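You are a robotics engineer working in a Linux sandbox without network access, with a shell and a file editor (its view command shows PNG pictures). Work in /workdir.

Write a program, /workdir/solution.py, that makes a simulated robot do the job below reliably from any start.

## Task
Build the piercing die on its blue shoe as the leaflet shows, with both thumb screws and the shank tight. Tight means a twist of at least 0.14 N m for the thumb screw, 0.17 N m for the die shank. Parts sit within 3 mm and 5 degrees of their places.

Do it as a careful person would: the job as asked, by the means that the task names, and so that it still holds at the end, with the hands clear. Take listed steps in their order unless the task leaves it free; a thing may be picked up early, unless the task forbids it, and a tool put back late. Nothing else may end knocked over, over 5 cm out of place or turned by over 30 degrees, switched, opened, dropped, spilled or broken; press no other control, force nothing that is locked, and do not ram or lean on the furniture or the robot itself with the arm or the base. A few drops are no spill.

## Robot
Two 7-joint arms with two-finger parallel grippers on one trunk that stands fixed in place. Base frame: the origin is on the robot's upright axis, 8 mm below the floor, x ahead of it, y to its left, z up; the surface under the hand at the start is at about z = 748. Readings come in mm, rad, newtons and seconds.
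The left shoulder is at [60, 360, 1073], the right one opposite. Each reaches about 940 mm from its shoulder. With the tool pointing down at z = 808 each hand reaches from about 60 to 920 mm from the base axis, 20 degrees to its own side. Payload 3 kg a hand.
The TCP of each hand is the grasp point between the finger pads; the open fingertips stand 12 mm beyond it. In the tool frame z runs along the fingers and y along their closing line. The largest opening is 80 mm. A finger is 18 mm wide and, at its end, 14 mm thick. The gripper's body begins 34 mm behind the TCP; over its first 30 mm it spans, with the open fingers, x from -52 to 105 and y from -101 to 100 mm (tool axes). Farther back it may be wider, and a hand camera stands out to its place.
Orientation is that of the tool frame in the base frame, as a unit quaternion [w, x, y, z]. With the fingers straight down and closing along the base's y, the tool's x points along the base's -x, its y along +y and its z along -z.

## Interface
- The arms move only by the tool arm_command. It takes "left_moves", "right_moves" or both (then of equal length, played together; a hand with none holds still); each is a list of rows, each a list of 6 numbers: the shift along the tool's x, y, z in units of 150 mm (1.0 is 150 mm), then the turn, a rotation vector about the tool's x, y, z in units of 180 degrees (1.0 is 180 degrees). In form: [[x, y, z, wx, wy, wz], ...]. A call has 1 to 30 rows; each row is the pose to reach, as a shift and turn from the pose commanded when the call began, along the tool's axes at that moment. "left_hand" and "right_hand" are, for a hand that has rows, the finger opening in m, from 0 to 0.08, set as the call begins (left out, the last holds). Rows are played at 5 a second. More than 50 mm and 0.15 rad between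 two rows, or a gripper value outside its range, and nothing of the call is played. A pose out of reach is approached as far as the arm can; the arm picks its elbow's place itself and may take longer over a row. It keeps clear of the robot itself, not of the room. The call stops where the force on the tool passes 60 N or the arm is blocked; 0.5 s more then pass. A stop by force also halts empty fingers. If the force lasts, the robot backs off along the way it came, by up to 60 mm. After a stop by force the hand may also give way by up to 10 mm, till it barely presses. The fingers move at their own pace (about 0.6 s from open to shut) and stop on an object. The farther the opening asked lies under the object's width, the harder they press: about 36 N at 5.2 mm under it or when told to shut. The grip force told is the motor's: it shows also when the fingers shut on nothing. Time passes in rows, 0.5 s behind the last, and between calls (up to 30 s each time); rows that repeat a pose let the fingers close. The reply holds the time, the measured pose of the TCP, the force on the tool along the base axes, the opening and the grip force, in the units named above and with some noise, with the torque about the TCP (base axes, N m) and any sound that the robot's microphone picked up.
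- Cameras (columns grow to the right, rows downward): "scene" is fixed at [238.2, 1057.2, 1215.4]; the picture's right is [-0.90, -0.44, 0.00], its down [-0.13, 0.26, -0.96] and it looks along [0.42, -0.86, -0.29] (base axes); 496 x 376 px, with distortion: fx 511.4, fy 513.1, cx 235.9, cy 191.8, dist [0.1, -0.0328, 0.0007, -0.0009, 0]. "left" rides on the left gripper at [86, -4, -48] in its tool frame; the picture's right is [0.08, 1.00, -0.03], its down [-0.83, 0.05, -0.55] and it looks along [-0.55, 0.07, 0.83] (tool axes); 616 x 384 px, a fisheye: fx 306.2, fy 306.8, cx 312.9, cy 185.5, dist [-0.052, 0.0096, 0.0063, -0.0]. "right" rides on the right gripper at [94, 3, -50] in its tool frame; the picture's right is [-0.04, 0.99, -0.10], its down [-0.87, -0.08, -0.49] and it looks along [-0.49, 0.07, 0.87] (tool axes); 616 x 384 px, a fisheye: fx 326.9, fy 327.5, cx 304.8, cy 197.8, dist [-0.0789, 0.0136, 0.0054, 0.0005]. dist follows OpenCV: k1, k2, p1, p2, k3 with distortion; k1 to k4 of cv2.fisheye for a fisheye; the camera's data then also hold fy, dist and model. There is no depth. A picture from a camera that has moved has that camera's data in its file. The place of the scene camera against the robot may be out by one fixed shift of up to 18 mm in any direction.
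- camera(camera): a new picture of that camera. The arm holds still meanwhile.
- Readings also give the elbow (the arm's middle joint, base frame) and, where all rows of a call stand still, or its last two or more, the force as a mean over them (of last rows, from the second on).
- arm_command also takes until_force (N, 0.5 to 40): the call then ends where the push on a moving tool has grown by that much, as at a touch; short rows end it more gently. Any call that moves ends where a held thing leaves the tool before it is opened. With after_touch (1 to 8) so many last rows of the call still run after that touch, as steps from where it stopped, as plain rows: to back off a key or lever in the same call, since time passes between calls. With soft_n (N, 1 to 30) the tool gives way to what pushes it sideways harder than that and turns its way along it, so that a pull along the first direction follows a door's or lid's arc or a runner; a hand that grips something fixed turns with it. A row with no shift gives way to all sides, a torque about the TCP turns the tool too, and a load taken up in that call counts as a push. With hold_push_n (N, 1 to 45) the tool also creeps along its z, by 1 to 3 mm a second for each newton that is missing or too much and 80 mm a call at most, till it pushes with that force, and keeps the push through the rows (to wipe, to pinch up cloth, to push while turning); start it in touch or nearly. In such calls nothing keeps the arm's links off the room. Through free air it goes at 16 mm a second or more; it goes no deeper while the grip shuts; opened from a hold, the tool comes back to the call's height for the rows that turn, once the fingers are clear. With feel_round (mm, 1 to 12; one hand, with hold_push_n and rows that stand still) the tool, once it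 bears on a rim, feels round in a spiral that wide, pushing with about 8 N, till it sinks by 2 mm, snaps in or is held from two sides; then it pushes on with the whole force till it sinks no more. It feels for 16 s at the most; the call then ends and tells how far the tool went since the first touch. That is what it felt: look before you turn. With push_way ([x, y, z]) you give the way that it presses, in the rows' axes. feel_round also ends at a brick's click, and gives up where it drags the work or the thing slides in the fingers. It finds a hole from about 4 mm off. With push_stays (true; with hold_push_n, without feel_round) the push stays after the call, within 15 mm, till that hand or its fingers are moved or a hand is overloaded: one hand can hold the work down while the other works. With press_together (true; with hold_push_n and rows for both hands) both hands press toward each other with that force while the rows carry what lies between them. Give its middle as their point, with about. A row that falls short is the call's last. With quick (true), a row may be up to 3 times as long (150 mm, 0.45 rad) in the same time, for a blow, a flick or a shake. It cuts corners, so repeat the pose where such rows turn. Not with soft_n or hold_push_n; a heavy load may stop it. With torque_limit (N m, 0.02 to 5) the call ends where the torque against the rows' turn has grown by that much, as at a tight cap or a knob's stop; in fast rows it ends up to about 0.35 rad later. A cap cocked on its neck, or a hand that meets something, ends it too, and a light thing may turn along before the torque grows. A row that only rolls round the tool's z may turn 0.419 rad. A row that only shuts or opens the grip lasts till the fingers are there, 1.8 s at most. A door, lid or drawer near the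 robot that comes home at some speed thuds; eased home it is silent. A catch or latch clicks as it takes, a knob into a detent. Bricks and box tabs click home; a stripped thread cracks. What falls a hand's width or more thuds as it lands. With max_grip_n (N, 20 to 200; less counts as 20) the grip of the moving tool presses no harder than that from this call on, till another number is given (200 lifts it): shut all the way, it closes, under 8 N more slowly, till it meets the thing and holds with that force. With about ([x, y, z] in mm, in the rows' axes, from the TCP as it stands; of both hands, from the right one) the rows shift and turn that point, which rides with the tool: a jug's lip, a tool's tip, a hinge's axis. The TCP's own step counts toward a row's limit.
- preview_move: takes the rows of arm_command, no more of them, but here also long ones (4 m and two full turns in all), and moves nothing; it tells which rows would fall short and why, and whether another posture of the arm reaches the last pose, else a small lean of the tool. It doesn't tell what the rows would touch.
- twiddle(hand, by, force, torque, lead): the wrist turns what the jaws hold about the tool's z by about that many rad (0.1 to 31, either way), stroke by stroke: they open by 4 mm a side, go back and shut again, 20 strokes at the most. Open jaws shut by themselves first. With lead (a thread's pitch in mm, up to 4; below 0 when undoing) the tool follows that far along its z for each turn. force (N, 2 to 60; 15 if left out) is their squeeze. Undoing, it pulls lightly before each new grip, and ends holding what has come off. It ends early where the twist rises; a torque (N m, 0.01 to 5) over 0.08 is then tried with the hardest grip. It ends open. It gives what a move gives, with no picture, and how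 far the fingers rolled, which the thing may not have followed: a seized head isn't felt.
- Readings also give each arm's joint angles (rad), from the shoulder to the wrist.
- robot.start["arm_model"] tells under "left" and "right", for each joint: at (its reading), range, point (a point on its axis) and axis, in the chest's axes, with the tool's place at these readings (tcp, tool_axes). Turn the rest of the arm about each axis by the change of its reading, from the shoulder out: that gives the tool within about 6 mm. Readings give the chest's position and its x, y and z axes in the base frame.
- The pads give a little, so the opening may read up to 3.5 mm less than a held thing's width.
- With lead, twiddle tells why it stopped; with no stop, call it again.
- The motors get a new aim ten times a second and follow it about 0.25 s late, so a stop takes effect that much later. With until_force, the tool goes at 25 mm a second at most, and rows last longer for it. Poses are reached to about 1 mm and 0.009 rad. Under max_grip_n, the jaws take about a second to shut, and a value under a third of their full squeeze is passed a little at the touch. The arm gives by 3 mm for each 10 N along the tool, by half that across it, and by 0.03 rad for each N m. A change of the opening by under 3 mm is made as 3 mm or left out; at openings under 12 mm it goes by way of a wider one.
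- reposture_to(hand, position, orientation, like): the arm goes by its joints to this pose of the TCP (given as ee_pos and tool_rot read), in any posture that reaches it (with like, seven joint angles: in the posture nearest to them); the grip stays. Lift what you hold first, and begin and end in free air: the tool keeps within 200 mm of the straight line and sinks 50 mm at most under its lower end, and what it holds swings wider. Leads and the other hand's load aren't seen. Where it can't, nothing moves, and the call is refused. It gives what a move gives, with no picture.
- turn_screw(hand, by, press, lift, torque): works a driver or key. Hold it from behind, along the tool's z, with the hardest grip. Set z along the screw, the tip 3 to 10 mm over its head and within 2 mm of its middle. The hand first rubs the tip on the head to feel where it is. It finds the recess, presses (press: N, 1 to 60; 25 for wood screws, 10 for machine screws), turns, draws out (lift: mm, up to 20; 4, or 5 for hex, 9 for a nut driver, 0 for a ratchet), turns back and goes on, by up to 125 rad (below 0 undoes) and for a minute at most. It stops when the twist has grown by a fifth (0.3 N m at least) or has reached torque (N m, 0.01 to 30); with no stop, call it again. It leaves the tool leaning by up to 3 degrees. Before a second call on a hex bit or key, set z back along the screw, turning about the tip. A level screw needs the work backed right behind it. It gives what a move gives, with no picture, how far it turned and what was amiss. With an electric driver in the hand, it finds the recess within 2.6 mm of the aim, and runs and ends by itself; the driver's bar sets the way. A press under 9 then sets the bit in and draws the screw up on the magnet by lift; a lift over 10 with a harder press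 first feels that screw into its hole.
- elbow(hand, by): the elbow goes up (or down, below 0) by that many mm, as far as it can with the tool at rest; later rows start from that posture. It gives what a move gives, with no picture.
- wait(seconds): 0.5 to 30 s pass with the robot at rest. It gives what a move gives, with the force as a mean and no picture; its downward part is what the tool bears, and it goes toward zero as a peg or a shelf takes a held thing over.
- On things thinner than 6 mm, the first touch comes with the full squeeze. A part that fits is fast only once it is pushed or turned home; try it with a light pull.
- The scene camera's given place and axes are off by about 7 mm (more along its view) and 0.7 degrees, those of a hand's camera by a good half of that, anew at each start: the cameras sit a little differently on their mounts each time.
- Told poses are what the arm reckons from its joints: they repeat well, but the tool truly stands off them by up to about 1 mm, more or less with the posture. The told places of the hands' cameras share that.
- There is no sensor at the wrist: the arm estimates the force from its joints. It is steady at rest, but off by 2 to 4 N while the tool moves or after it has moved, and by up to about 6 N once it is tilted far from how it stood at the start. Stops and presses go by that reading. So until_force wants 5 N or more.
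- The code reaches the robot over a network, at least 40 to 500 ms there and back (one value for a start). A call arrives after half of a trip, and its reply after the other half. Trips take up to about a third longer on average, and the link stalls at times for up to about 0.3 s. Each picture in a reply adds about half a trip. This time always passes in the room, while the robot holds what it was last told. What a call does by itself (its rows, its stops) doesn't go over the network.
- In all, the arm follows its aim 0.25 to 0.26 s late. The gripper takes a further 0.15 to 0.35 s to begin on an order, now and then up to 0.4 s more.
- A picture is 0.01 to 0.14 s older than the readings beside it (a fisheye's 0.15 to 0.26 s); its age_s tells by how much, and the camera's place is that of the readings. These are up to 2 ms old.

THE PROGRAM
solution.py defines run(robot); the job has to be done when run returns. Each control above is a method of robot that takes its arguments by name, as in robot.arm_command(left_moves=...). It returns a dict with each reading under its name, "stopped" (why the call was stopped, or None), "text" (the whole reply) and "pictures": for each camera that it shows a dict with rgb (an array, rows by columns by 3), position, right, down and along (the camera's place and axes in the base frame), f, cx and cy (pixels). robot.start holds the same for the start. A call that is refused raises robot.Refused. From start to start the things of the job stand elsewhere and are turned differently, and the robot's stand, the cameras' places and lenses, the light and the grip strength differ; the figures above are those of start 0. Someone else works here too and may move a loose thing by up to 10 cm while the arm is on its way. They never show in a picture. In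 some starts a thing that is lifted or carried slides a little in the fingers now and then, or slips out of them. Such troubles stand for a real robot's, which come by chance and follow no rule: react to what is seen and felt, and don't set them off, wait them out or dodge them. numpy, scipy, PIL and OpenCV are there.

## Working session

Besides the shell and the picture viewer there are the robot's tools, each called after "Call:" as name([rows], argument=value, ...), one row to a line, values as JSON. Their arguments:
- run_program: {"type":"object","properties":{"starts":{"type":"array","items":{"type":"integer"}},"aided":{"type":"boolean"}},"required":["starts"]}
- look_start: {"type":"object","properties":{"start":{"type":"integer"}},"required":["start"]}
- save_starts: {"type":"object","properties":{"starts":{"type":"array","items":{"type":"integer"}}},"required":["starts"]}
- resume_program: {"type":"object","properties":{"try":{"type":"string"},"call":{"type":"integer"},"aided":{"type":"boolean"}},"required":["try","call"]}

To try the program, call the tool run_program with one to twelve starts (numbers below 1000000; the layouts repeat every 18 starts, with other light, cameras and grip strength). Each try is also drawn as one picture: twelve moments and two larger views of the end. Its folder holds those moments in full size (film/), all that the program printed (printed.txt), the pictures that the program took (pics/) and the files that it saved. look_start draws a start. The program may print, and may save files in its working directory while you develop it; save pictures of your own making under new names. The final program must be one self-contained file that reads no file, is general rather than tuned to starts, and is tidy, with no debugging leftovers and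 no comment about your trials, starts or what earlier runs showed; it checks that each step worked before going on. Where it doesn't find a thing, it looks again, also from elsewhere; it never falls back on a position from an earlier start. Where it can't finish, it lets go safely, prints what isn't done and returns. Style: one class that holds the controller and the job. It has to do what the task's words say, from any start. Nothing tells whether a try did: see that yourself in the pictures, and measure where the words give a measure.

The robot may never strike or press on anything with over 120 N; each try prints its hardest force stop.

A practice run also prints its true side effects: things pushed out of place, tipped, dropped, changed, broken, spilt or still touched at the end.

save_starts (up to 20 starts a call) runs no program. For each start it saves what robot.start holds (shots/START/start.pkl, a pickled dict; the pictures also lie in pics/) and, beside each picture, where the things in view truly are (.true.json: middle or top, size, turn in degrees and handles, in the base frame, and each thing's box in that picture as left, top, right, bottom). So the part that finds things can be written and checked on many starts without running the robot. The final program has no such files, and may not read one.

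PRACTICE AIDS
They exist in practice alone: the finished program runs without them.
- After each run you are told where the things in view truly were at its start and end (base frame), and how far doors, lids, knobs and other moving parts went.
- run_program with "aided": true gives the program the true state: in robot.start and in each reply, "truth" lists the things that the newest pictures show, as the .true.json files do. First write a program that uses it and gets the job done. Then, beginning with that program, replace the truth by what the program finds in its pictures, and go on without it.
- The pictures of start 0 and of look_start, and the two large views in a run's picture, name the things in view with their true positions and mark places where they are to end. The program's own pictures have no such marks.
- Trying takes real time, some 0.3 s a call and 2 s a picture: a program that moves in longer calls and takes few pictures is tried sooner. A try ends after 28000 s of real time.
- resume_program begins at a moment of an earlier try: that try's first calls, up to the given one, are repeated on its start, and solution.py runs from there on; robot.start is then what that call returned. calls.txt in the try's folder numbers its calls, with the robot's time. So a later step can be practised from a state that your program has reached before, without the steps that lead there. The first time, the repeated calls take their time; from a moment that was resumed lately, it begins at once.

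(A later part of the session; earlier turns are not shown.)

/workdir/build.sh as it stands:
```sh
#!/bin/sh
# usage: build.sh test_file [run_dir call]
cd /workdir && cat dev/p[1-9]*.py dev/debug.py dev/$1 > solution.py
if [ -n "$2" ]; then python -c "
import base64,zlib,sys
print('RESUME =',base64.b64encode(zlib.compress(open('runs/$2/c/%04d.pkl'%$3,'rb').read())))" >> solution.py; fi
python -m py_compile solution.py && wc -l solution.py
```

```bash
cd /workdir; cat dev/p9*.py
```

```text
    # ------------------------------------------------------------------------ fitting parts

    def base_of(self, seat):
        return next(thing for thing in self.things if thing.kind == seat.base)

    def seat_pose(self, seat, above=0.):
        return self.base_of(seat).pose @ frame(pos=np.r_[seat.place, seat.top + above] * self.scale)

    def goal_of(self, seat):
        return Record(pose=self.seat_pose(seat, seat.short), floor=self.base_of(seat).pose[2, 3])

    def view_slab(self, hand, slab, like):
        """Looks at a slab of the die and measures it; gives the pictures."""
        for _ in range(2):
            holes = placed(slab.pose, SHAPES[slab.kind].holes * (1.1, 1.1, 0))
            views = self.stereo(hand, holes, like, (110, 140, 175, 210, 250))
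            if self.measure_slab(slab, views):
                return views
            self.locate(hand, self.shoe)
        raise Failure(f'the {slab.kind} is not seen in its place')

    def measure_slab(self, slab, views, windows=(4, 2, 1, 0.5)):
        """Measures a slab that is about where it is thought to be; False where it is not seen."""
        masks = [self.free_part(view, slab.pose[2, 3]) for view in views]
        sag = self.level + SHAPES['shoe'].length * self.scale - self.shoe.pose[2, 3]
        result = self.fit_resting(views, slab.kind, shifted(slab.pose, sag * UP), 0, windows, masks=masks)
        self.note('slab', slab.kind, result.support, result.pose[:3, 3], result.pose[:3, 3] - slab.pose[:3, 3], np.degrees(heading(result.pose[:3, 1])))
        if result.support > 0.62:
            self.carry_along(slab, result.pose)
        return result.support > 0.62

    def work_in(self, hand, seat, views):
        """Works the held part into or over its seat; False where it does not enter."""
        part, base = self.held[hand], self.base_of(seat)
        length = SHAPES[part.kind].length * self.scale
        entry = (seat.meet - seat.top) * self.scale + length
        self.carry_over(hand, self.goal_of(seat), entry + 20 - seat.short)
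        view, grip = self.picture(hand), part.grip
        self.measure_slab(base, views + [view], (2, 1, 0.5))
        self.measure_grip(hand, view)
        if part.grip is not grip:
            self.carry_over(hand, self.goal_of(seat), entry + 20 - seat.short)
        foot, home = placed(part.grip, -length * UP), self.seat_pose(seat)[:3, 3] - length * UP

        def left_over():
            return placed(self.tool(hand), foot)[2] - home[2]

        self.settle(hand, foot, home + (entry + 3) * UP)
        self.lower(hand, left_over() + 4)
        self.note('touch', part.kind, 'left', left_over(), 'of', entry, placed(self.tool(hand), foot) - home, self.force(hand))
        for force in (12, 20, 30):
            if left_over() > seat.short + force / 10:
                self.wring(hand, force, foot, (0.26, 0.16, 0.06) if SHAPES[part.kind].round else (0.015,))
                self.note('wrung', force, placed(self.tool(hand), foot) - home, self.force(hand))
            if left_over() > entry - 3 and force < 30:
                self.press(hand, force, feel_round=force / 6)
                self.note('felt', placed(self.tool(hand), foot) - home, self.force(hand))
            if entry - 3 > left_over() > seat.short + 12:
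                self.lower(hand, left_over())
        if left_over() < min(entry - 4, seat.short + 8):
            self.carry_along(base, shifted(base.pose, (placed(self.tool(hand), foot) - home) * (1, 1, 0)))
            seat.proud = left_over()
            return True
        self.withdraw(hand)
        return False

    def insert(self, hand, seat, views):
        part = self.held[hand]
        if not self.work_in(hand, seat, views):
            views = self.view_slab(hand, self.base_of(seat), self.aim[hand])
            if not self.work_in(hand, seat, views):
                raise Failure(f'the {part.kind} does not find its seat')
        part.seat, seat.part, part.pose = seat, part, self.seat_pose(seat)
        self.release(hand)
        self.check_seat(hand, seat)

    def upright_pose(self, point, gap):
        tools = frame(np.array([attitude(yaw) for yaw in np.radians(np.arange(0, 360, 10))]), point)
        return self.choose_pose(HANDS, tools, gap)

    def press_home(self, seat):
        """Presses a part down with the closed fingertips and feels that it sits at its height."""
        tip, top = FINGERTIP * UP, self.seat_pose(seat)[:3, 3]
        hand, tool = self.upright_pose(top + (FINGERTIP + 3) * UP, 0)
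        self.reach(hand, shifted(tool, 25 * UP))
        self.set_gap(hand, 0)
        self.lower(hand, 30)
        for force in (15, 30, 42):
            self.press(hand, force)
            proud = placed(self.tool(hand), tip)[2] - top[2]
            self.note('pressed', force, proud, self.force(hand))
            if proud < 1.5:
                break
        self.withdraw(hand)
        if proud > 2.5:
            raise Failure(f'the {seat.kind} stands {proud:.0f} mm proud')

    def turn_head(self, hand, seat, **options):
        """Turns a screw's head between the fingers; True where the twist rose."""
        height = seat.part.pose[2, 3] + 5 - self.tool(hand)[2, 3]
        self.shift(hand, height * UP, until_force=10)
        self.reading = self.robot.twiddle(hand=hand, lead=THREAD_PITCH * self.scale, **options)
        self.aim[hand] = self.tool(hand)
        self.note('tw', options, self.tool(hand)[:3, 3] - seat.part.pose[:3, 3], self.reading['stopped'], self.reading['fingers rolled'], self.reading['strokes'], self.spy_on(hand, seat))
        return any(words in (self.reading['stopped'] or '') for words in ('twist', 'too hard'))

    def tighten(self, seat):
        """Runs a screw down lightly, then tightens it by a short turn, which cannot swing the shoe round."""
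        part, gap = seat.part, grip_width(seat.kind, self.scale) + PICK_OPENING
        hand, tool = self.upright_pose(part.pose[:3, 3] + 5 * UP, gap)
        self.view_slab(hand, self.base_of(seat), tool)
        self.reach(hand, frame(tool[:3, :3], part.pose[:3, 3] + 35 * UP))
        self.set_gap(hand, gap)
        self.settle(hand, np.zeros(3), part.pose[:3, 3] + 5 * UP)
        tight = any(self.turn_head(hand, seat, by=31, force=20, torque=0.1)
                    and self.turn_head(hand, seat, by=0.5, force=60, torque=TIGHT[seat.kind]) for _ in range(8))
        self.withdraw(hand)
        if not tight:
            raise Failure(f'the {seat.kind} does not get tight')
        seat.proud = 0
        self.view_slab(hand, self.base_of(seat), tool)
        self.check_seat(hand, seat)
        if seat.proud > 2.5:
            raise Failure(f'the {seat.kind} is tight but stands {seat.proud:.0f} mm proud')

    def seen_proud(self, seat, views):
        """How high pictures show a part over its seat, and how well they show it there."""
        part, floor = seat.part, self.base_of(seat).pose[2, 3]
        masks = [self.free_part(view, part.pose[2, 3], [part]) for view in views]
        poses = [shifted(part.pose, height * UP) for height in range(0, seat.short + 10, 3)]
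        result = max((fit(views, masks, part.kind, pose, self.scale, pose, (0.7, 0.7, 1.5, 0, 0, 0.01, 0), (2, 1, 0.6), floor - 1)
                      for pose in poses), key=lambda result: result.support)
        return result.pose[2, 3] - part.pose[2, 3], result.support

    def check_seat(self, hand, seat):
        """Looks whether a part stands in its seat, and how high; it is taken for lost where it does not."""
        part = seat.part
        proud, support = self.seen_proud(seat, [self.picture(hand)])
        if support < 0.65:
            proud, support = self.seen_proud(seat, self.stereo(hand, self.landmarks(part)))
        self.note('SEATED', part.kind, support, proud, seat.proud, [round(t['foot_top_z'][1] - part.pose[2, 3], 1) for t in self.robot.truth or [] if norm(np.array(t['centre'][:2]) - part.pose[:2, 3]) < 4 and part.kind in t['name']])
        if support < 0.45:
            part.last, part.pose, part.seat, seat.part = part.pose[:3, 3], None, None, None
            raise Failure(f'the {part.kind} is not in its seat')
        seat.proud = max(seat.proud, proud)

    # ------------------------------------------------------------------------ the job

    def fill(self, seat):
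        """Brings the handiest part of the right kind to a seat, by way of the bench if need be."""
        goal = self.goal_of(seat)
        for relays in range(4):
            options = [(self.plan(part, part, goal), part) for part in self.loose_parts(seat.kind)]
            plan, part = min(options, key=lambda option: option[0].cost if option[0] else np.inf)
            stopover = None
            if plan is None or (plan.cost > 3.5 and not relays and not self.in_rack(part)):
                stopover = self.stopover(part, goal)
                self.note('relay?', part.kind, plan and plan.cost, stopover and (stopover.cost, stopover.onward))
            if stopover and (plan is None or stopover.onward < plan.cost - 1):
                self.relay(part, stopover)
            elif plan:
                views = self.view_slab(plan.hand, self.base_of(seat), plan.place)
                self.pick(part, goal, plan)
                return self.insert(plan.hand, seat, views)
            else:
                self.free_up(part)
        raise Failure(f'no grip brings the {seat.kind} to its seat')

    def complete(self, seat):
        if seat.part is None:
            self.fill(seat)
        if seat.kind in TIGHT:
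            self.tighten(seat)
        elif seat.proud > 1.2 and seat.kind != 'spring':
            self.press_home(seat)

    def find_lost(self):
        """Searches for the parts whose place is not known: where they were last, then everywhere."""
        for part in self.loose_parts():
            if part.missed and part.pose is not None:
                self.note('MISSED', part.kind)
                part.last, part.pose = part.pose[:3, 3], None
        for part in self.lost_parts():
            if part.slot is not None and norm(placed(self.block.pose, part.slot[:3, 3])[:2] - part.last[:2]) < 25:
                self.search_slot(part)
            if part.pose is None and part.last is not None:
                with suppress(Failure):
                    self.search_at(part.last, (170, 200, 240))
        for aside in (70, -70, 0):
            if self.lost_parts():
                self.search_bench(self.overview(aside))
            for point in self.hiding_places() if aside > 0 else ():
                with suppress(Failure):
                    if self.lost_parts():
                        self.search_at(point, (140, 170, 200))
        if self.lost_parts():
            raise Failure(f'the {self.lost_parts()[0].kind} is not found')

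    def let_go(self):
        """Gets the hands clear of the work and empty."""
        for hand in HANDS:
            if hand not in self.parked:
                self.withdraw(hand)
            if self.held[hand] is not None:
                self.put_aside(hand)

    def attempt(self, step, *arguments, tries=5):
        """Does a step; after a failure it clears the hands, finds what got lost and starts over."""
        for tried in range(tries):
            try:
                if tried:
                    self.let_go()
                if self.bench is not None:
                    self.find_lost()
                return step(*arguments)
            except (Failure, self.robot.Refused) as failure:
                self.note('FAILURE', failure)
                if tried == tries - 1:
                    raise

    def run(self):
        done = 0
        try:
            self.attempt(self.survey, tries=2)
            self.checkpoint('survey')
            home = self.shoe.pose
            self.attempt(self.bring_shoe_near)
            for seat in self.seats[:LAST]:
                self.checkpoint(seat.kind)
                self.attempt(self.complete, seat)
                done += 1
            self.attempt(self.drag, self.shoe, home, 22, False, tries=2)
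        except (Failure, self.robot.Refused) as failure:
            print(f'Stopped: {failure}. Not done:', ', '.join(seat.kind for seat in self.seats[done:]) or 'putting the die back')
            with suppress(Failure, self.robot.Refused):
                self.let_go()
        with suppress(Failure):
            for hand in HANDS:
                self.park(hand)
```

```bash
cd /workdir; ./build.sh t_tw.py; cat dev/p1*.py dev/p4*.py
```

```text
1955 solution.py
"""Builds the piercing die D-33 with two arms, their hand cameras and their sense of force.

Lengths are in mm and angles in rad. A thing's frame lies in the middle of its upper face or
end, with z pointing out of it. The sizes below are nominal: one common scale is measured on
the shoe.
"""
from contextlib import suppress
from functools import cache, partial
from itertools import product
from types import SimpleNamespace as Record

import cv2
import numpy as np
from scipy.optimize import least_squares
from scipy.spatial.transform import Rotation

# ---------------------------------------------------------------------------- the parts

POST_SEATS = [(-60, 0), (60, 0)]
DOWEL_SEATS = [(-29, -16), (29, 16)]
SCREW_SEATS = [(-29, 16), (29, -16)]
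PUNCH_SEATS = [(-9.5, 0), (9.5, 0)]
STOP_SEAT = (0, 39)
LABEL = np.array([(x, -42, 0) for x in range(-24, 25, 2)])      # marks the front of the shoe
PIN_SLOTS = [(x, -30) for x in (-70.5, -23.5, 23.5, 70.5)]     # in the wooden block
POST_SLOTS = [(-60.5, 20), (-5.5, 20)]
SLOT_DEPTH = 20


def bores(seats, diameter):
    return [(x, y, diameter / 2) for x, y in seats]


def slab(size, colour, holes):
    return Record(round=False, size=np.array(size, float), length=size[2], colour=colour,
                  holes=np.array(holes, float))


def turned(*steps, bore=0., chamfer=0.8):
    """A round part: from its top down, the (length, diameter, colour) of each step."""
    ends = np.cumsum([0] + [step[0] for step in steps])
    return Record(round=True, length=ends[-1], radius=steps[0][1] / 2, bore=bore / 2, chamfer=chamfer,
                  steps=[(-a, -b, s[1] / 2, s[2]) for a, b, s in zip(ends, ends[1:], steps)])


CORNER_HOLES = bores(DOWEL_SEATS, 8.4) + bores(SCREW_SEATS, 7)
SHAPES = {
    'shoe': slab((190, 100, 24), 'blue', bores(POST_SEATS, 16) + bores(SCREW_SEATS, 6.4)
                 + bores(DOWEL_SEATS + [STOP_SEAT], 8)),
    'block': slab((190, 200, 24), 'wood', bores([(-70.5, -75), (-23.5, -75), (59.5, 20)], 6.4)
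                  + bores([(23.5, -75)], 9)),
    'die plate': slab((80, 52, 16), 'grey', CORNER_HOLES + bores(PUNCH_SEATS, 15.3)),
    'stripper': slab((80, 52, 11), 'grey', CORNER_HOLES + bores(PUNCH_SEATS, 9)),
    'punch plate': slab((156, 44, 14), 'grey', bores(POST_SEATS, 16.6) + bores(PUNCH_SEATS, 11.4)),
    'top plate': slab((156, 44, 12), 'blue', bores(POST_SEATS, 16.6) + bores([(0, 0)], 7.2)),
    'dowel': turned((41, 8, 'steel')),
    'post': turned((118, 16, 'steel'), chamfer=1.2),
    'punch': turned((4, 11, 'black'), (34, 8, 'black'), (8, 6, 'black'), chamfer=0.3),
    'button': turned((16, 15, 'yellow'), bore=6),
    'stop pin': turned((16, 14, 'red'), (22, 8, 'steel')),
    'spring': turned((64, 27, 'yellow'), bore=19, chamfer=0.3),
    'screw': turned((12, 22, 'yellow'), (5, 10, 'yellow'), (33, 5.4, 'steel')),
    'shank': turned((20, 25, 'steel'), (6, 25, 'black'), (14, 25, 'steel'), (17, 5.4, 'steel'), chamfer=1.5),
}

# The leaflet's steps: the part, its seats and the slab that they are measured from; then, over
# that slab, the height of the seated part's top, the height at which its foot meets the guiding
# hole or pin, and how far short of its seat the fingers may have to let go of it.
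STEPS = [
    ('dowel', DOWEL_SEATS, 'shoe', 29, 0, 0),
    ('die plate', [(0, 0)], 'shoe', 16, 29, 0),
    ('button', PUNCH_SEATS, 'die plate', 0, 0, 9),
    ('stop pin', [STOP_SEAT], 'shoe', 26, 0, 0),
    ('stripper', [(0, 0)], 'die plate', 11, 13, 0),
    ('screw', SCREW_SEATS, 'stripper', 17, 0, 12),
    ('post', POST_SEATS, 'shoe', 98, 0, 0),
    ('spring', POST_SEATS, 'shoe', 64, 98, 8),
    ('punch plate', [(0, 0)], 'shoe', 78, 98, 0),
    ('punch', PUNCH_SEATS, 'punch plate', 0, 0, 12),
    ('top plate', [(0, 0)], 'punch plate', 12, 20, 2),
    ('shank', [(0, 0)], 'top plate', 40, 0, 5),
]
TIGHT = {'screw': 0.22, 'shank': 0.26}     # N m, safely over what the job asks
THREAD_PITCH = 1.
SEARCH_ORDER = [('punch plate', 'top plate'), ('die plate', 'stripper'), ('spring',), ('post',), ('screw',),
                ('stop pin',), ('shank',), ('button',), ('punch',), ('dowel',)]
WORK_AREA = (400, -680), (1120, 680)
LEAFLET_HALF_WIDTH = 215
LEAFLET_SLOPE = 0.42            # how far the leaflet leans back for each mm of height

# ---------------------------------------------------------------------------- geometry

HANDS = ('left', 'right')
OTHER = {'left': 'right', 'right': 'left'}
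SIDE = {'left': 1, 'right': -1}
UP = np.array([0., 0., 1.])
DOWN = np.diag([-1., 1., -1.])  # the tool with its fingers straight down
FINGERTIP = 12.                 # how far the fingertips stand beyond the TCP


def rotation(vector):
    return Rotation.from_rotvec(vector).as_matrix()


def rotvec(matrix):
    return Rotation.from_matrix(matrix).as_rotvec()


def spin(angle):
    return rotation(np.multiply.outer(angle, UP))


def attitude(yaw, lean=0., roll=0.):
    """The tool facing yaw, with its fingers leaned that way (camera down) and rolled sideways."""
    return spin(yaw) @ rotation([0, -lean, 0]) @ rotation([roll, 0, 0]) @ DOWN


def wrap(angle):
    return (angle + np.pi) % (2 * np.pi) - np.pi


def norm(v):
    return np.linalg.norm(v, axis=-1)


def unit(v):
    return v / np.maximum(norm(v), 1e-9)[..., None]


def heading(v):
    return np.arctan2(v[..., 1], v[..., 0])


def ramp(x, low, high):
    return np.clip((x - low) / (high - low), 0, 1)


def frame(rot=np.eye(3), pos=(0, 0, 0)):
    """A pose, or a stack of poses, as 4 x 4 matrices."""
    pose = np.zeros(np.broadcast_shapes(np.shape(rot)[:-2], np.shape(pos)[:-1]) + (4, 4))
    pose[..., :3, :3], pose[..., :3, 3], pose[..., 3, 3] = rot, pos, 1
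    return pose


def shifted(pose, shift):
    return frame(pose[..., :3, :3], pose[..., :3, 3] + shift)


def placed(pose, points):
    return np.asarray(points, float) @ pose[:3, :3].T + pose[:3, 3]


def circle(radius, count, z=0.):
    a = np.arange(count) * 2 * np.pi / count
    return np.c_[radius * np.cos(a), radius * np.sin(a), np.full(count, z)]


def lattice(xs, ys, zs=(0.,)):
    return np.array(list(product(xs, ys, zs)), float).reshape(-1, 3)


def span(low, high, step):
    return np.linspace(low, high, int(np.ceil(abs(high - low) / step)) + 1)


def around(point, reach):
    return point[:2] - reach, point[:2] + reach


def rim(half_x, half_y, step, z=0.):
    return np.vstack([lattice(span(-half_x, half_x, step), (-half_y, half_y), [z]),
                      lattice((-half_x, half_x), span(-half_y, half_y, step)[1:-1], [z])])


def hand_boxes(gap):
    """The hand as boxes (x range, y range, z range) in the tool frame, pads first."""
    g = gap / 2
    finger = [((-9, 9), (g, g + 14), (-7, FINGERTIP)), ((-10, 10), (g + 8, g + 19), (-15, -7)),
              ((-11, 11), (g + 10, g + 26), (-34, -15))]
    boxes = [(x, sorted((s * y[0], s * y[1])), z) for x, y, z in finger for s in (1, -1)]
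    return boxes + [((-22, 22), (-102, 102), (-50, -34)), ((-32, 32), (-104, 104), (-110, -50)),
                    ((-53, -22), (-17, 17), (-82, -45)), ((32, 80), (-10, 10), (-100, -66)),
                    ((74, 112), (-20, 20), (-86, -46))]


class Failure(Exception):
    """A step that did not work."""


class DieBuilder:
    """Drives the two arms and does the job."""

    def __init__(self, robot):
        self.robot = robot
        self.reading = robot.start
        chest = np.array(robot.start['chest position'])
        self.shoulder = {h: chest + robot.start['arm_model'][h]['point'][0] for h in HANDS}
        self.aim = {h: self.tool(h) for h in HANDS}         # the commanded pose, as far as known
        self.aim_age = {h: 1 for h in HANDS}
        self.held = {h: None for h in HANDS}
        self.parked = set()
        self.unreached = {h: [] for h in HANDS}
        self.correction = {h: None for h in HANDS}
        self.latest = {h: self.view_of(robot.start, h) for h in HANDS}
        self.seats = [Record(kind=kind, place=place, base=base, top=top, meet=meet, short=short, part=None, proud=None)
                      for kind, places, base, top, meet, short in STEPS for place in places]
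        self.parts = [Record(kind=seat.kind, pose=None, floor=None, ground=None, last=None, missed=False,
                             slot=None, seat=None, grip=None, width=None) for seat in self.seats]
        self.shoe, self.block, self.leaflet = (Record(kind=kind, pose=None) for kind in ('shoe', 'block', 'leaflet'))
        self.things = [self.shoe, self.block, self.leaflet, *self.parts]
        self.bench = None                                   # the corners of its outline
        self.level, self.scale = 745., 0.96                 # first guesses; the survey measures both

    # ------------------------------------------------------------------------ readings

    def tool(self, hand):
        w, x, y, z = self.reading[hand + '_tool_rot']
        return frame(Rotation.from_quat([x, y, z, w]).as_matrix(), self.reading[hand + '_ee_pos'])

    def gap(self, hand):
        return self.reading[hand + '_finger_gap']

    def force(self, hand):
        return np.array(self.reading[hand + '_contact_force'])

    def view_of(self, reply, hand):
        return make_view(reply['pictures'][hand], hand, self.tool(hand), self.gap(hand), self.correction[hand])

    def picture(self, hand):
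        self.latest[hand] = self.view_of(self.robot.camera(camera=hand), hand)
        self.notice_moves(self.latest[hand])
        return self.latest[hand]

    # ------------------------------------------------------------------------ reach and room

    def wrist(self, hand, tools):
        """Where the wrist lies when it is turned toward the shoulder, and the way to it."""
        axis = tools[..., :3, 2]
        flange = tools[..., :3, 3] - 207 * axis
        toward = self.shoulder[hand] - flange
        way = unit(toward - axis * np.sum(toward * axis, -1, keepdims=True))
        return flange + 88 * way, way

    def stretch(self, hand, tools):
        return norm(self.wrist(hand, tools)[0] - self.shoulder[hand])

    def twist(self, hand, tools):
        """The last joint's angle from the middle of its range, anticlockwise from above."""
        way = self.wrist(hand, tools)[1]
        angle = np.arctan2(np.sum(way * tools[..., :3, 1], -1), np.sum(way * tools[..., :3, 0], -1))
        return wrap(angle + SIDE[hand] * np.pi / 4)

    def strain(self, hand, tools):
        """A cost that grows toward the limits of an arm and is infinite beyond them."""
        stretch, twist = self.stretch(hand, tools), np.abs(self.twist(hand, tools))
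        cost = ramp(stretch, FULL_STRETCH - 25, FULL_STRETCH) ** 2 + 0.5 * ramp(twist, 1.9, 2.65) + 0.03 * twist
        for pose in self.unreached[hand]:
            alike = (norm(tools[..., :3, 3] - pose[:3, 3]) < 100) & (norm(tools[..., :3, 0] - pose[:3, 0]) < 0.5)
            cost = cost + 3 * alike
        return np.where((stretch < FULL_STRETCH) & (twist < 2.65), cost, np.inf)

    def obstacles(self, without=()):
        rows = [(0, 0, 0, 0, 0, 0, 0)]
        for thing in self.things:
            if thing.pose is not None and not any(thing is other for other in (*without, *self.held.values())):
                rows += prisms(thing.kind, thing.pose, self.scale)
        return np.array(rows)

    def safe_height(self):
        """A height above all that may stand on the bench without being known."""
        unknown = [SHAPES[part.kind].length * self.scale + 15 for part in self.lost_parts()]
        return self.level + max(unknown + [35])

    def load_points(self, hand):
        part = self.held[hand]
        return placed(part.grip, np.vstack(solids(part.kind, self.scale))) if part else np.zeros((0, 3))

    def arm_balls(self, hand, tool, points):
        """The hand's points, the wrist and the forearm as centres and radii in the base frame."""
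        wrist = self.wrist(hand, tool)[0]
        forearm = unit(self.shoulder[hand] + 150 * UP - wrist)
        joints = [wrist + forearm * d for d in (0, 60, 120, 180)] + [placed(tool, (0, 0, -z)) for z in (140, 200)]
        return np.vstack([placed(tool, points), joints]), np.r_[np.zeros(len(points)), 68, 62, 62, 62, 58, 55]

    def clearance(self, hand, tool, points, obstacles):
        centres, radii = self.arm_balls(hand, tool, points)
        near = obstacles[plan_distance(tool[:3, 3], obstacles) < np.where(obstacles[:, 6] > tool[2, 3] + 30, 400, 135)]
        flat = plan_distance(centres, np.vstack([obstacles[:1], near]))
        above = centres[:, 2, None] - np.r_[0, near[:, 6]]
        apart = np.hypot(np.maximum(flat, 0), np.maximum(above, 0)) + np.minimum(np.maximum(flat, above), 0)
        apart += np.clip(4 * above, 0, 6) * np.r_[points[:, 2] > 0, np.zeros(6)][:, None]   # fingertips may pass low
        over_bench = centres[:, 2] - radii - self.level + np.r_[np.where(points[:, 2] > -8, 50, 0), np.zeros(6)]
        return min((apart - radii[:, None]).min(), over_bench.min())

    def crowding(self, hand, tool, points, obstacles):
        room = self.clearance(hand, tool, points, obstacles)
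        return 1.5 * (1 - ramp(room, 1, 9)) ** 2 if room > 1 else np.inf

    def choose_pose(self, hands, tools, gap, costs=0., onward=0., without=()):
        """The hand and the one of some poses that is the easiest to reach and has room."""
        obstacles, body, options = self.obstacles(without), hand_points(gap), []
        for hand in hands:
            turn = np.abs(self.twist(hand, tools) - self.twist(hand, self.aim[hand]))
            strain = np.maximum(self.strain(hand, tools), self.strain(hand, shifted(tools, onward)))
            effort = costs + strain + 0.05 * turn + 0.4 * (hand in self.parked)
            i, cost = self.cheapest(effort, lambda i: self.crowding(hand, tools[i], body, obstacles))
            options.append((cost, hand, i))
        _, hand, i = min(options)
        if i is None:
            raise Failure(f'no hand gets to {tools[0, :3, 3].round()}')
        return hand, tools[i]

    def cheapest(self, costs, surcharge):
        """The index with the lowest cost plus surcharge(index), and that sum; few are worked out."""
        best, lowest = None, np.inf
        for i in np.argsort(costs)[:1500]:
            if costs[i] >= lowest:
                break
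            total = costs[i] + surcharge(i)
            if total < lowest:
                best, lowest = i, total
        return best, lowest

    # ------------------------------------------------------------------------ moving

    def rows(self, hand, poses):
        steps = np.linalg.inv(self.aim[hand]) @ np.array(poses)
        return np.c_[steps[:, :3, 3] / 150, rotvec(steps[:, :3, :3]) / np.pi]

    def play(self, hand, poses, **options):
        """Sends poses of the tool as rows; False where the arm stopped early."""
        for first in range(0, len(poses), 30):
            some, start = poses[first:first + 30], self.aim[hand]
            self.reading = self.robot.arm_command(**{hand + '_moves': self.rows(hand, some).tolist()}, **options)
            self.track_aim(hand, start, some[-1], options)
            self.check_hold(hand)
            if self.reading['stopped'] or 'out of reach' in self.reading['text']:
                return False
        return True

    def check_hold(self, hand):
        part = self.held[hand]
        if part is not None and self.gap(hand) < max(part.width - 6, 2):
            self.held[hand], part.pose, part.last = None, None, self.tool(hand)[:3, 3]
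            raise Failure(f'the {part.kind} slipped out of the fingers')

    def track_aim(self, hand, start, end, options):
        """Rows count from the commanded pose, which the replies do not give: keep up with it."""
        tool, text = self.tool(hand), self.reading['text']
        yielding = 'hold_push_n' in options or 'soft_n' in options
        if "row's line" in text and not yielding:
            way = unit(end[:3, 3] - start[:3, 3])
            self.aim[hand] = shifted(end, way * ((tool[:3, 3] - end[:3, 3]) @ way))
        elif self.reading['stopped'] or 'out of reach' in text or yielding:
            self.aim[hand], self.aim_age[hand] = tool, 1
        else:
            self.aim[hand] = end

    def blend_aim(self, hand):
        """In free air the tool scatters about the commanded pose, which sharpens its estimate."""
        self.aim_age[hand] = min(self.aim_age[hand] + 1, 8)
        error = np.linalg.inv(self.aim[hand]) @ self.tool(hand)
        gain = 1 if norm(error[:3, 3]) > 3 else 1 / self.aim_age[hand]
        self.aim[hand] = self.aim[hand] @ frame(rotation(gain * rotvec(error[:3, :3])), gain * error[:3, 3])

    def sweep(self, hand, start, end, shares):
        """Poses between two, turning the way that the last joint's range allows."""
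        def split(pose):
            axis = np.cross(-UP, pose[:3, 2])
            swing = unit(axis) * np.arctan2(norm(axis), -pose[2, 2])
            return swing, heading(-(rotation(-swing) @ pose[:3, 0]))

        (swing, yaw), (end_swing, end_yaw) = split(start), split(end)
        twist = self.twist(hand, end) - self.twist(hand, start)
        turn = twist + wrap(end_yaw - yaw - twist)
        return [frame(rotation(swing + s * (end_swing - swing)) @ attitude(yaw + s * turn),
                      start[:3, 3] + s * (end[:3, 3] - start[:3, 3])) for s in shares]

    def path(self, hand, start, end, step=45.):
        """Rows from one pose to another that start and end gently."""
        probe = np.array(self.sweep(hand, start, end, np.linspace(0, 1, 9)))
        turn = 8 * norm(rotvec(probe[:-1, :3, :3].transpose(0, 2, 1) @ probe[1:, :3, :3])).max()
        full = max(norm(end[:3, 3] - start[:3, 3]) / step, turn / 0.14)
        speeds = np.r_[0.5, np.ones(int(np.ceil(full)) - 1), 0.5] if full > 0.3 else np.ones(1)
        return self.sweep(hand, start, end, np.cumsum(speeds) / speeds.sum())

    def route(self, hand, goals, step=45.):
        return [pose for start, end in zip((self.aim[hand], *goals), goals) for pose in self.path(hand, start, end, step)]

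    def in_reach(self, hand, *goals):
        poses = self.route(hand, goals)
        rows = self.rows(hand, poses[::-(len(poses) // 30 + 1)][::-1])
        for before, row in zip(rows, rows[1:]):         # a preview wants turns that run on past 180 degrees
            row[3:] = min((row[3:], row[3:] - 2 * unit(row[3:])), key=lambda turn: norm(turn - before[3:]))
        return 'fall short' not in self.robot.preview_move(**{hand + '_moves': rows.tolist()})['text']

    def move(self, hand, *goals, step=45., rest=0, **options):
        poses = self.route(hand, goals, step)
        return self.play(hand, poses + poses[-1:] * rest, **options)

    def shift(self, hand, way, **options):
        return self.move(hand, shifted(self.aim[hand], way), **options)

    def travel(self, hand, goal, rest=3, together=False):
        """Goes up, across and down to a pose, over everything known; False where it falls short."""
        if not together:
            self.park(OTHER[hand])
        self.parked.discard(hand)
        start, obstacles = self.aim[hand], self.obstacles()
        points = np.vstack([hand_points(self.gap(hand)), self.load_points(hand)])
        height = max(start[2, 3], goal[2, 3])
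        slant_is_free = True
        for pose in self.sweep(hand, start, goal, np.linspace(0, 1, 3 * len(self.path(hand, start, goal)))):
            centres, radii = self.arm_balls(hand, pose, points)
            beside = plan_distance(centres, obstacles) < radii[:, None] + 18
            floor = np.where(beside, obstacles[:, 6], self.safe_height() - 20).max(1)
            lack = (floor + 15 + radii - centres[:, 2]).max()
            height, slant_is_free = max(height, pose[2, 3] + lack), slant_is_free and lack < -50
        over = [] if slant_is_free else [shifted(pose, UP * (height - pose[2, 3])) for pose in (start, goal)]
        for attempt in range(2 if together or self.in_reach(hand, *over, goal) else 0):
            self.move(hand, *over[attempt:], goal, rest=rest)
            if self.reading['stopped']:
                raise Failure(f'the {hand} arm was stopped on its way: {self.reading["stopped"]}')
            self.blend_aim(hand)
            error = np.linalg.inv(goal) @ self.tool(hand)
            if norm(error[:3, 3]) < 4 and norm(rotvec(error[:3, :3])) < 0.03:
                return True
        self.unreached[hand].append(goal)
        self.note('UNREACHED', hand, goal[:3, 3], goal[:3, 2], goal[:3, 0], self.stretch(hand, goal), self.twist(hand, goal))
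        return False

    def reach(self, hand, goal):
        if not self.travel(hand, goal):
            raise Failure(f'the {hand} arm does not reach {goal[:3, 3].round()}')

    def park(self, hand):
        if hand not in self.parked:
            home = frame(DOWN, self.shoulder[hand] + (350, 210 * SIDE[hand], -50))
            self.travel(hand, home, rest=0, together=True)
            self.parked.add(hand)

    def settle(self, hand, point, target, tolerance=0.5):
        """Brings a point of the tool gently to a target, with nudges that take out the arm's scatter."""
        for gain in (1, 0.6, 0.5, 0.5):
            error = target - placed(self.tool(hand), point)
            self.note('  stage', -error, self.force(hand))
            if norm(error[:2]) < tolerance and abs(error[2]) < 0.6:
                break
            if not self.shift(hand, gain * error, step=12, rest=1, until_force=10):
                return False
        return True

    def press_way(self, hand, inward=0.):
        """Downward in the tool's axes. A loaded arm creeps outward, so a firm push is aimed inward."""
        toward = unit((self.shoulder[hand] - self.aim[hand][:3, 3]) * (1, 1, 0))
        return (self.aim[hand][:3, :3].T @ unit(inward * toward - UP)).tolist()

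    def lower(self, hand, depth):
        """Goes down by depth at most; True where it touched something."""
        return not self.shift(hand, -depth * UP, step=3, until_force=7)

    def press(self, hand, force, poses=None, **options):
        way = self.press_way(hand, 0 if options else 0.15)
        self.play(hand, poses or [self.aim[hand]] * 7, hold_push_n=force, push_way=way, **options)

    def wring(self, hand, force, point, angles):
        """Presses while turning to and fro about a point of the tool, as far as there is room."""
        pivot = frame(pos=placed(self.aim[hand], point))
        body, obstacles = hand_points(self.gap(hand)), self.obstacles()

        def turned_by(angle):
            return pivot @ frame(spin(angle)) @ np.linalg.inv(pivot) @ self.aim[hand]

        def has_room(angle):
            return min(self.clearance(hand, turned_by(a), body, obstacles) for a in (angle, -angle)) > 1

        angle = next(filter(has_room, angles), angles[-1])
        self.press(hand, force, [turned_by(angle * np.sin(np.pi * row / 6)) for row in (0, *range(13), 0)])

    def set_gap(self, hand, gap):
        self.play(hand, [self.aim[hand]], **{hand + '_hand': float(np.clip(gap, 0, 80)) / 1000})
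```

Call:
run_program(starts=[195,197,192,187,190,183,180,193], aided=true)

```text
start 195: the program ran to its end; ended at 1074 s after 591 calls; force stops 0; side effects: none; picture: runs/021_start195/film.png
truly, at the start (base frame, mm): dowel pin middle [645.0, 248.0, 766.0], turned -122.0 degrees; guide post middle [658.0, 378.0, 802.0], turned 44.0 degrees; dowel pin middle [622.0, 333.0, 766.0], turned -111.0 degrees; guide post middle [672.0, 329.0, 802.0], turned -35.0 degrees; die plate middle [704.0, -93.0, 751.0], turned -86.0 degrees; die button middle [551.0, 180.0, 751.0], turned -100.0 degrees; die button middle [542.0, 124.0, 751.0], turned -60.0 degrees; stripper plate middle [721.0, -286.0, 748.0], turned 155.0 degrees; lift spring middle [670.0, 194.0, 773.0], turned 85.0 degrees; lift spring middle [884.0, 189.0, 773.0], turned -25.0 degrees; punch plate middle [885.0, -71.0, 750.0], turned 35.0 degrees; headed punch middle [633.0, 291.0, 768.0], turned 116.0 degrees; headed punch middle [611.0, 375.0, 768.0], turned -109.0 degrees; top plate middle [810.0, -241.0, 749.0], turned -57.0 degrees; stop pin middle [810.0, 235.0, 761.0], turned -118.0 degrees; thumb screw middle [798.0, 457.0, 753.0], turned 111.0 degrees
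truly, at the end (base frame, mm): dowel pin middle [768.0, 139.0, 773.0], turned -166.0 degrees; guide post middle [658.0, 378.0, 802.0], turned 44.0 degrees; dowel pin middle [828.0, 125.0, 774.0], turned -147.0 degrees; guide post middle [672.0, 329.0, 802.0], turned -35.0 degrees; die plate middle [798.0, 132.0, 773.0], turned -43.0 degrees; die button middle [805.0, 126.0, 773.0], turned -57.0 degrees; die button middle [792.0, 138.0, 774.0], turned -138.0 degrees; stripper plate middle [798.0, 132.0, 785.0], turned 137.0 degrees; lift spring middle [670.0, 194.0, 773.0], turned 85.0 degrees; lift spring middle [884.0, 189.0, 773.0], turned -25.0 degrees; punch plate middle [885.0, -71.0, 750.0], turned 35.0 degrees; headed punch middle [633.0, 291.0, 768.0], turned 116.0 degrees; headed punch middle [611.0, 375.0, 768.0], turned -109.0 degrees; top plate middle [810.0, -241.0, 749.0], turned -57.0 degrees; stop pin middle [822.0, 159.0, 772.0], turned 160.0 degrees; thumb screw middle [798.0, 457.0, 753.0], turned 111.0 degrees

start 197: the program ran to its end; ended at 1563 s after 715 calls; force stops 0; side effects: none; picture: runs/021_start197/film.png
truly, at the start (base frame, mm): dowel pin middle [743.0, 277.0, 768.0], turned -1.0 degrees; guide post middle [783.0, 250.0, 805.0], turned 130.0 degrees; dowel pin middle [725.0, 235.0, 768.0], turned -90.0 degrees; guide post middle [763.0, 201.0, 805.0], turned -130.0 degrees; die plate middle [851.0, 327.0, 752.0], turned 51.0 degrees; die button middle [592.0, 180.0, 752.0], turned 40.0 degrees; die button middle [594.0, 147.0, 752.0], turned 7.0 degrees; stripper plate middle [615.0, -245.0, 750.0], turned 50.0 degrees; lift spring middle [602.0, 92.0, 775.0], turned 76.0 degrees; lift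 spring middle [609.0, 251.0, 775.0], turned -141.0 degrees; punch plate middle [692.0, -300.0, 751.0], turned 69.0 degrees; headed punch middle [708.0, 193.0, 770.0], turned 134.0 degrees; headed punch middle [691.0, 152.0, 770.0], turned -157.0 degrees; top plate middle [839.0, -263.0, 750.0], turned -73.0 degrees; stop pin middle [620.0, 50.0, 763.0], turned 120.0 degrees; thumb screw middle [614.0, -151.0, 755.0], turned -152.0 degrees
truly, at the end (base frame, mm): dowel pin middle [785.0, -33.0, 776.0], turned -23.0 degrees; guide post middle [783.0, 250.0, 805.0], turned 130.0 degrees; dowel pin middle [825.0, -83.0, 776.0], turned -88.0 degrees; guide post middle [763.0, 201.0, 805.0], turned -130.0 degrees; die plate middle [805.0, -58.0, 775.0], turned 100.0 degrees; stripper plate middle [805.0, -58.0, 788.0], turned 100.0 degrees; lift spring middle [602.0, 92.0, 775.0], turned 76.0 degrees; lift spring middle [609.0, 251.0, 775.0], turned -141.0 degrees; punch plate middle [692.0, -300.0, 751.0], turned 69.0 degrees; headed punch middle [708.0, 193.0, 770.0], turned 134.0 degrees; headed punch middle [691.0, 151.0, 770.0], turned -157.0 degrees; top plate middle [839.0, -263.0, 750.0], turned -73.0 degrees; stop pin middle [842.0, -51.0, 774.0], turned 49.0 degrees; thumb screw middle [561.0, -224.0, 755.0], turned -45.0 degrees; thumb screw middle [815.0, -28.0, 786.0], turned -130.0 degrees; die shank middle [904.0, 108.0, 756.0], turned -40.0 degrees

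start 192: the program ran to its end; ended at 1294 s after 685 calls; force stops 0; side effects: none; picture: runs/021_start192/film.png
truly, at the start (base frame, mm): dowel pin middle [765.0, 153.0, 757.0], turned -63.0 degrees; guide post middle [821.0, 178.0, 795.0], turned 150.0 degrees; dowel pin middle [746.0, 63.0, 757.0], turned -94.0 degrees; guide post middle [809.0, 125.0, 795.0], turned -140.0 degrees; die plate middle [566.0, -219.0, 741.0], turned -5.0 degrees; die button middle [639.0, -166.0, 741.0], turned -108.0 degrees; die button middle [837.0, -59.0, 741.0], turned -150.0 degrees; stripper plate middle [513.0, -537.0, 739.0], turned -158.0 degrees; lift spring middle [534.0, -134.0, 765.0], turned -97.0 degrees; lift spring middle [594.0, -129.0, 765.0], turned -33.0 degrees; punch plate middle [774.0, -365.0, 740.0], turned 19.0 degrees; headed punch middle [756.0, 108.0, 760.0], turned -161.0 degrees; headed punch middle [775.0, 198.0, 760.0], turned -177.0 degrees; top plate middle [627.0, -429.0, 739.0], turned 71.0 degrees; stop pin middle [582.0, 24.0, 752.0], turned -120.0 degrees; thumb screw middle [707.0, 297.0, 744.0], turned -82.0 degrees
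truly, at the end (base frame, mm): dowel pin middle [729.0, -234.0, 765.0], turned -52.0 degrees; guide post middle [821.0, 178.0, 795.0], turned 150.0 degrees; dowel pin middle [723.0, -170.0, 765.0], turned -103.0 degrees; guide post middle [809.0, 125.0, 795.0], turned -140.0 degrees; die plate middle [726.0, -202.0, 765.0], turned 67.0 degrees; die button middle [730.0, -194.0, 765.0], turned -87.0 degrees; die button middle [723.0, -210.0, 765.0], turned -100.0 degrees; stripper plate middle [726.0, -202.0, 778.0], turned -113.0 degrees; lift spring middle [619.0, 80.0, 765.0], turned -86.0 degrees; lift spring middle [559.0, -308.0, 765.0], turned -52.0 degrees; punch plate middle [774.0, -365.0, 740.0], turned 19.0 degrees; headed punch middle [756.0, 108.0, 760.0], turned -161.0 degrees; headed punch middle [775.0, 198.0, 760.0], turned -177.0 degrees; top plate middle [627.0, -429.0, 739.0], turned 71.0 degrees; stop pin middle [761.0, -217.0, 764.0], turned -63.0 degrees; thumb screw middle [752.0, -182.0, 775.0], turned 141.0 degrees

start 187: the program ran to its end; ended at 1133 s after 628 calls; force stops 0; side effects: none; picture: runs/021_start187/film.png
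truly, at the start (base frame, mm): dowel pin middle [733.0, 287.0, 756.0], turned 121.0 degrees; guide post middle [782.0, 292.0, 792.0], turned -47.0 degrees; dowel pin middle [760.0, 201.0, 756.0], turned -173.0 degrees; guide post middle [797.0, 242.0, 792.0], turned 77.0 degrees; die plate middle [596.0, -363.0, 740.0], turned -124.0 degrees; die button middle [625.0, 225.0, 740.0], turned -44.0 degrees; die button middle [643.0, -166.0, 740.0], turned 128.0 degrees; stripper plate middle [651.0, -13.0, 738.0], turned -60.0 degrees; lift spring middle [569.0, -288.0, 763.0], turned 18.0 degrees; lift spring middle [581.0, -146.0, 763.0], turned 168.0 degrees; punch plate middle [849.0, -302.0, 739.0], turned 93.0 degrees; headed punch middle [773.0, 159.0, 758.0], turned 22.0 degrees; headed punch middle [747.0, 244.0, 758.0], turned -102.0 degrees; top plate middle [730.0, -329.0, 738.0], turned -51.0 degrees; stop pin middle [610.0, -88.0, 751.0], turned -53.0 degrees; thumb screw middle [563.0, 292.0, 743.0], turned 48.0 degrees
truly, at the end (base frame, mm): dowel pin middle [848.0, -28.0, 764.0], turned 105.0 degrees; guide post middle [781.0, 292.0, 792.0], turned -47.0 degrees; dowel pin middle [787.0, -10.0, 763.0], turned 168.0 degrees; guide post middle [797.0, 242.0, 792.0], turned 77.0 degrees; die plate middle [818.0, -19.0, 763.0], turned -45.0 degrees; stripper plate middle [818.0, -19.0, 776.0], turned -46.0 degrees; lift spring middle [569.0, -288.0, 763.0], turned 18.0 degrees; lift spring middle [581.0, -146.0, 763.0], turned 168.0 degrees; punch plate middle [849.0, -302.0, 739.0], turned 93.0 degrees; headed punch middle [773.0, 159.0, 758.0], turned 22.0 degrees; headed punch middle [747.0, 244.0, 758.0], turned -102.0 degrees; top plate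 middle [730.0, -329.0, 738.0], turned -51.0 degrees; stop pin middle [843.0, 7.0, 762.0], turned -101.0 degrees; thumb screw middle [809.0, 11.0, 773.0], turned 54.0 degrees; thumb screw middle [890.0, 255.0, 743.0], turned 104.0 degrees; die shank middle [776.0, -200.0, 745.0], turned 76.0 degrees

start 190: the program ran to its end; ended at 1248 s after 657 calls; force stops 0; side effects: none; picture: runs/021_start190/film.png
truly, at the start (base frame, mm): dowel pin middle [844.0, 197.0, 770.0], turned -54.0 degrees; guide post middle [883.0, 164.0, 808.0], turned -31.0 degrees; dowel pin middle [822.0, 156.0, 770.0], turned -162.0 degrees; guide post middle [857.0, 116.0, 808.0], turned 38.0 degrees; die plate middle [813.0, -335.0, 753.0], turned -53.0 degrees; die button middle [536.0, -237.0, 753.0], turned 18.0 degrees; die button middle [553.0, -106.0, 753.0], turned 100.0 degrees; stripper plate middle [582.0, -423.0, 751.0], turned 176.0 degrees; lift spring middle [648.0, -178.0, 777.0], turned 87.0 degrees; lift spring middle [601.0, -100.0, 777.0], turned 54.0 degrees; punch plate middle [621.0, -330.0, 752.0], turned -50.0 degrees; headed punch middle [799.0, 115.0, 772.0], turned -158.0 degrees; headed punch middle [777.0, 73.0, 772.0], turned 97.0 degrees; top plate middle [802.0, -450.0, 751.0], turned 4.0 degrees; stop pin middle [590.0, -155.0, 764.0], turned -105.0 degrees; thumb screw middle [617.0, -16.0, 756.0], turned 67.0 degrees
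truly, at the end (base frame, mm): dowel pin middle [814.0, -147.0, 778.0], turned -77.0 degrees; guide post middle [883.0, 164.0, 808.0], turned -31.0 degrees; dowel pin middle [752.0, -124.0, 778.0], turned -171.0 degrees; guide post middle [857.0, 116.0, 808.0], turned 38.0 degrees; die plate middle [783.0, -136.0, 777.0], turned 131.0 degrees; die button middle [777.0, -129.0, 777.0], turned 4.0 degrees; die button middle [789.0, -143.0, 777.0], turned 111.0 degrees; stripper plate middle [783.0, -136.0, 791.0], turned -49.0 degrees; lift spring middle [648.0, -178.0, 777.0], turned 87.0 degrees; lift spring middle [601.0, -100.0, 777.0], turned 54.0 degrees; punch plate middle [621.0, -330.0, 752.0], turned -50.0 degrees; headed punch middle [799.0, 115.0, 772.0], turned -158.0 degrees; headed punch middle [777.0, 73.0, 772.0], turned 97.0 degrees; top plate middle [802.0, -450.0, 751.0], turned 4.0 degrees; stop pin middle [813.0, -110.0, 776.0], turned -174.0 degrees; thumb screw middle [776.0, -104.0, 788.0], turned 49.0 degrees

start 183: the program ran to its end; ended at 1247 s after 728 calls; force stops 0; side effects: none; picture: runs/021_start183/film.png
truly, at the start (base frame, mm): dowel pin middle [724.0, 238.0, 773.0], turned 41.0 degrees; guide post middle [768.0, 219.0, 809.0], turned 32.0 degrees; dowel pin middle [715.0, 195.0, 773.0], turned 64.0 degrees; guide post middle [757.0, 168.0, 809.0], turned -56.0 degrees; die plate middle [626.0, -261.0, 757.0], turned -125.0 degrees; die button middle [597.0, 51.0, 757.0], turned -37.0 degrees; die button middle [712.0, -232.0, 757.0], turned -109.0 degrees; stripper plate middle [478.0, -424.0, 755.0], turned -99.0 degrees; lift spring middle [572.0, -21.0, 780.0], turned -81.0 degrees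; lift spring middle [655.0, -45.0, 780.0], turned 48.0 degrees; punch plate middle [750.0, -373.0, 756.0], turned 75.0 degrees; headed punch middle [705.0, 151.0, 775.0], turned -174.0 degrees; headed punch middle [696.0, 108.0, 775.0], turned -88.0 degrees; top plate middle [591.0, -477.0, 755.0], turned 103.0 degrees; stop pin middle [538.0, -139.0, 767.0], turned -93.0 degrees; thumb screw middle [658.0, -148.0, 760.0], turned -132.0 degrees
truly, at the end (base frame, mm): dowel pin middle [813.0, -181.0, 780.0], turned 21.0 degrees; guide post middle [768.0, 219.0, 809.0], turned 32.0 degrees; dowel pin middle [781.0, -127.0, 780.0], turned 66.0 degrees; guide post middle [757.0, 168.0, 809.0], turned -55.0 degrees; die plate middle [797.0, -154.0, 780.0], turned -88.0 degrees; die button middle [796.0, -145.0, 780.0], turned -47.0 degrees; die button middle [797.0, -163.0, 780.0], turned -54.0 degrees; stripper plate middle [797.0, -154.0, 792.0], turned -89.0 degrees; lift spring middle [695.0, 42.0, 780.0], turned -71.0 degrees; lift spring middle [531.0, -317.0, 780.0], turned 28.0 degrees; punch plate middle [750.0, -373.0, 756.0], turned 75.0 degrees; headed punch middle [705.0, 151.0, 775.0], turned -174.0 degrees; headed punch middle [696.0, 108.0, 775.0], turned -88.0 degrees; top plate middle [591.0, -477.0, 755.0], turned 103.0 degrees; stop pin middle [833.0, -153.0, 779.0], turned -121.0 degrees; thumb screw middle [511.0, -544.0, 760.0], turned -135.0 degrees

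start 180: the program ran to its end; ended at 1457 s after 682 calls; force stops 0; side effects: none; picture: runs/021_start180/film.png
truly, at the start (base frame, mm): dowel pin middle [738.0, 199.0, 772.0], turned -171.0 degrees; guide post middle [807.0, 316.0, 809.0], turned 147.0 degrees; dowel pin middle [746.0, 244.0, 772.0], turned -152.0 degrees; guide post middle [798.0, 264.0, 809.0], turned -67.0 degrees; die plate middle [765.0, -383.0, 756.0], turned 19.0 degrees; die button middle [591.0, 262.0, 756.0], turned 75.0 degrees; die button middle [659.0, -210.0, 756.0], turned 114.0 degrees; stripper plate middle [680.0, -314.0, 753.0], turned -49.0 degrees; lift spring middle [661.0, -137.0, 779.0], turned 36.0 degrees; lift spring middle [633.0, 18.0, 779.0], turned 92.0 degrees; punch plate middle [807.0, -238.0, 755.0], turned -106.0 degrees; headed punch middle [753.0, 289.0, 774.0], turned -10.0 degrees; headed punch middle [760.0, 333.0, 774.0], turned -140.0 degrees; top plate middle [920.0, -243.0, 754.0], turned -133.0 degrees; stop pin middle [698.0, 68.0, 766.0], turned -39.0 degrees; thumb screw middle [645.0, 90.0, 758.0], turned 150.0 degrees
truly, at the end (base frame, mm): dowel pin middle [804.0, 19.0, 779.0], turned 169.0 degrees; guide post middle [806.0, 316.0, 809.0], turned 147.0 degrees; dowel pin middle [850.0, -25.0, 779.0], turned 170.0 degrees; guide post middle [798.0, 264.0, 809.0], turned -67.0 degrees; die plate middle [827.0, -3.0, 779.0], turned 108.0 degrees; die button middle [824.0, 6.0, 779.0], turned 63.0 degrees; die button middle [830.0, -12.0, 779.0], turned 172.0 degrees; stripper plate middle [827.0, -3.0, 792.0], turned -72.0 degrees; lift spring middle [661.0, -137.0, 779.0], turned 36.0 degrees; lift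 spring middle [621.0, 162.0, 779.0], turned 102.0 degrees; punch plate middle [807.0, -238.0, 755.0], turned -106.0 degrees; headed punch middle [753.0, 289.0, 774.0], turned -10.0 degrees; headed punch middle [760.0, 333.0, 774.0], turned -141.0 degrees; top plate middle [920.0, -243.0, 754.0], turned -133.0 degrees; stop pin middle [863.0, 9.0, 778.0], turned 48.0 degrees; thumb screw middle [834.0, 28.0, 789.0], turned -118.0 degrees

start 193: the program ran to its end; ended at 1395 s after 688 calls; force stops 0; side effects: none; picture: runs/021_start193/film.png
truly, at the start (base frame, mm): dowel pin middle [831.0, 212.0, 770.0], turned -53.0 degrees; guide post middle [860.0, 174.0, 805.0], turned 46.0 degrees; dowel pin middle [802.0, 179.0, 770.0], turned 113.0 degrees; guide post middle [827.0, 136.0, 805.0], turned -76.0 degrees; die plate middle [597.0, -459.0, 754.0], turned -107.0 degrees; die button middle [656.0, 171.0, 754.0], turned 39.0 degrees; die button middle [881.0, -34.0, 754.0], turned 6.0 degrees; stripper plate middle [613.0, -237.0, 752.0], turned 1.0 degrees; lift spring middle [614.0, 16.0, 777.0], turned -3.0 degrees; lift spring middle [673.0, -22.0, 777.0], turned 115.0 degrees; punch plate middle [707.0, -432.0, 753.0], turned -65.0 degrees; headed punch middle [774.0, 146.0, 772.0], turned -95.0 degrees; headed punch middle [745.0, 113.0, 772.0], turned 146.0 degrees; top plate middle [733.0, -333.0, 752.0], turned -26.0 degrees; stop pin middle [683.0, -220.0, 764.0], turned 147.0 degrees; thumb screw middle [670.0, -106.0, 757.0], turned 94.0 degrees
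truly, at the end (base frame, mm): dowel pin middle [795.0, -198.0, 777.0], turned -82.0 degrees; guide post middle [860.0, 174.0, 805.0], turned 46.0 degrees; dowel pin middle [775.0, -140.0, 777.0], turned 95.0 degrees; guide post middle [827.0, 136.0, 805.0], turned -76.0 degrees; die plate middle [786.0, -169.0, 777.0], turned -100.0 degrees; die button middle [787.0, -160.0, 777.0], turned 19.0 degrees; die button middle [784.0, -178.0, 777.0], turned 36.0 degrees; stripper plate middle [785.0, -169.0, 789.0], turned 80.0 degrees; lift spring middle [614.0, 16.0, 777.0], turned -3.0 degrees; lift spring middle [673.0, -22.0, 777.0], turned 115.0 degrees; punch plate middle [707.0, -432.0, 753.0], turned -65.0 degrees; headed punch middle [774.0, 146.0, 772.0], turned -95.0 degrees; headed punch middle [745.0, 113.0, 772.0], turned 146.0 degrees; top plate middle [733.0, -333.0, 752.0], turned -26.0 degrees; stop pin middle [821.0, -175.0, 776.0], turned 97.0 degrees; thumb screw middle [805.0, -145.0, 787.0], turned -36.0 degrees
```

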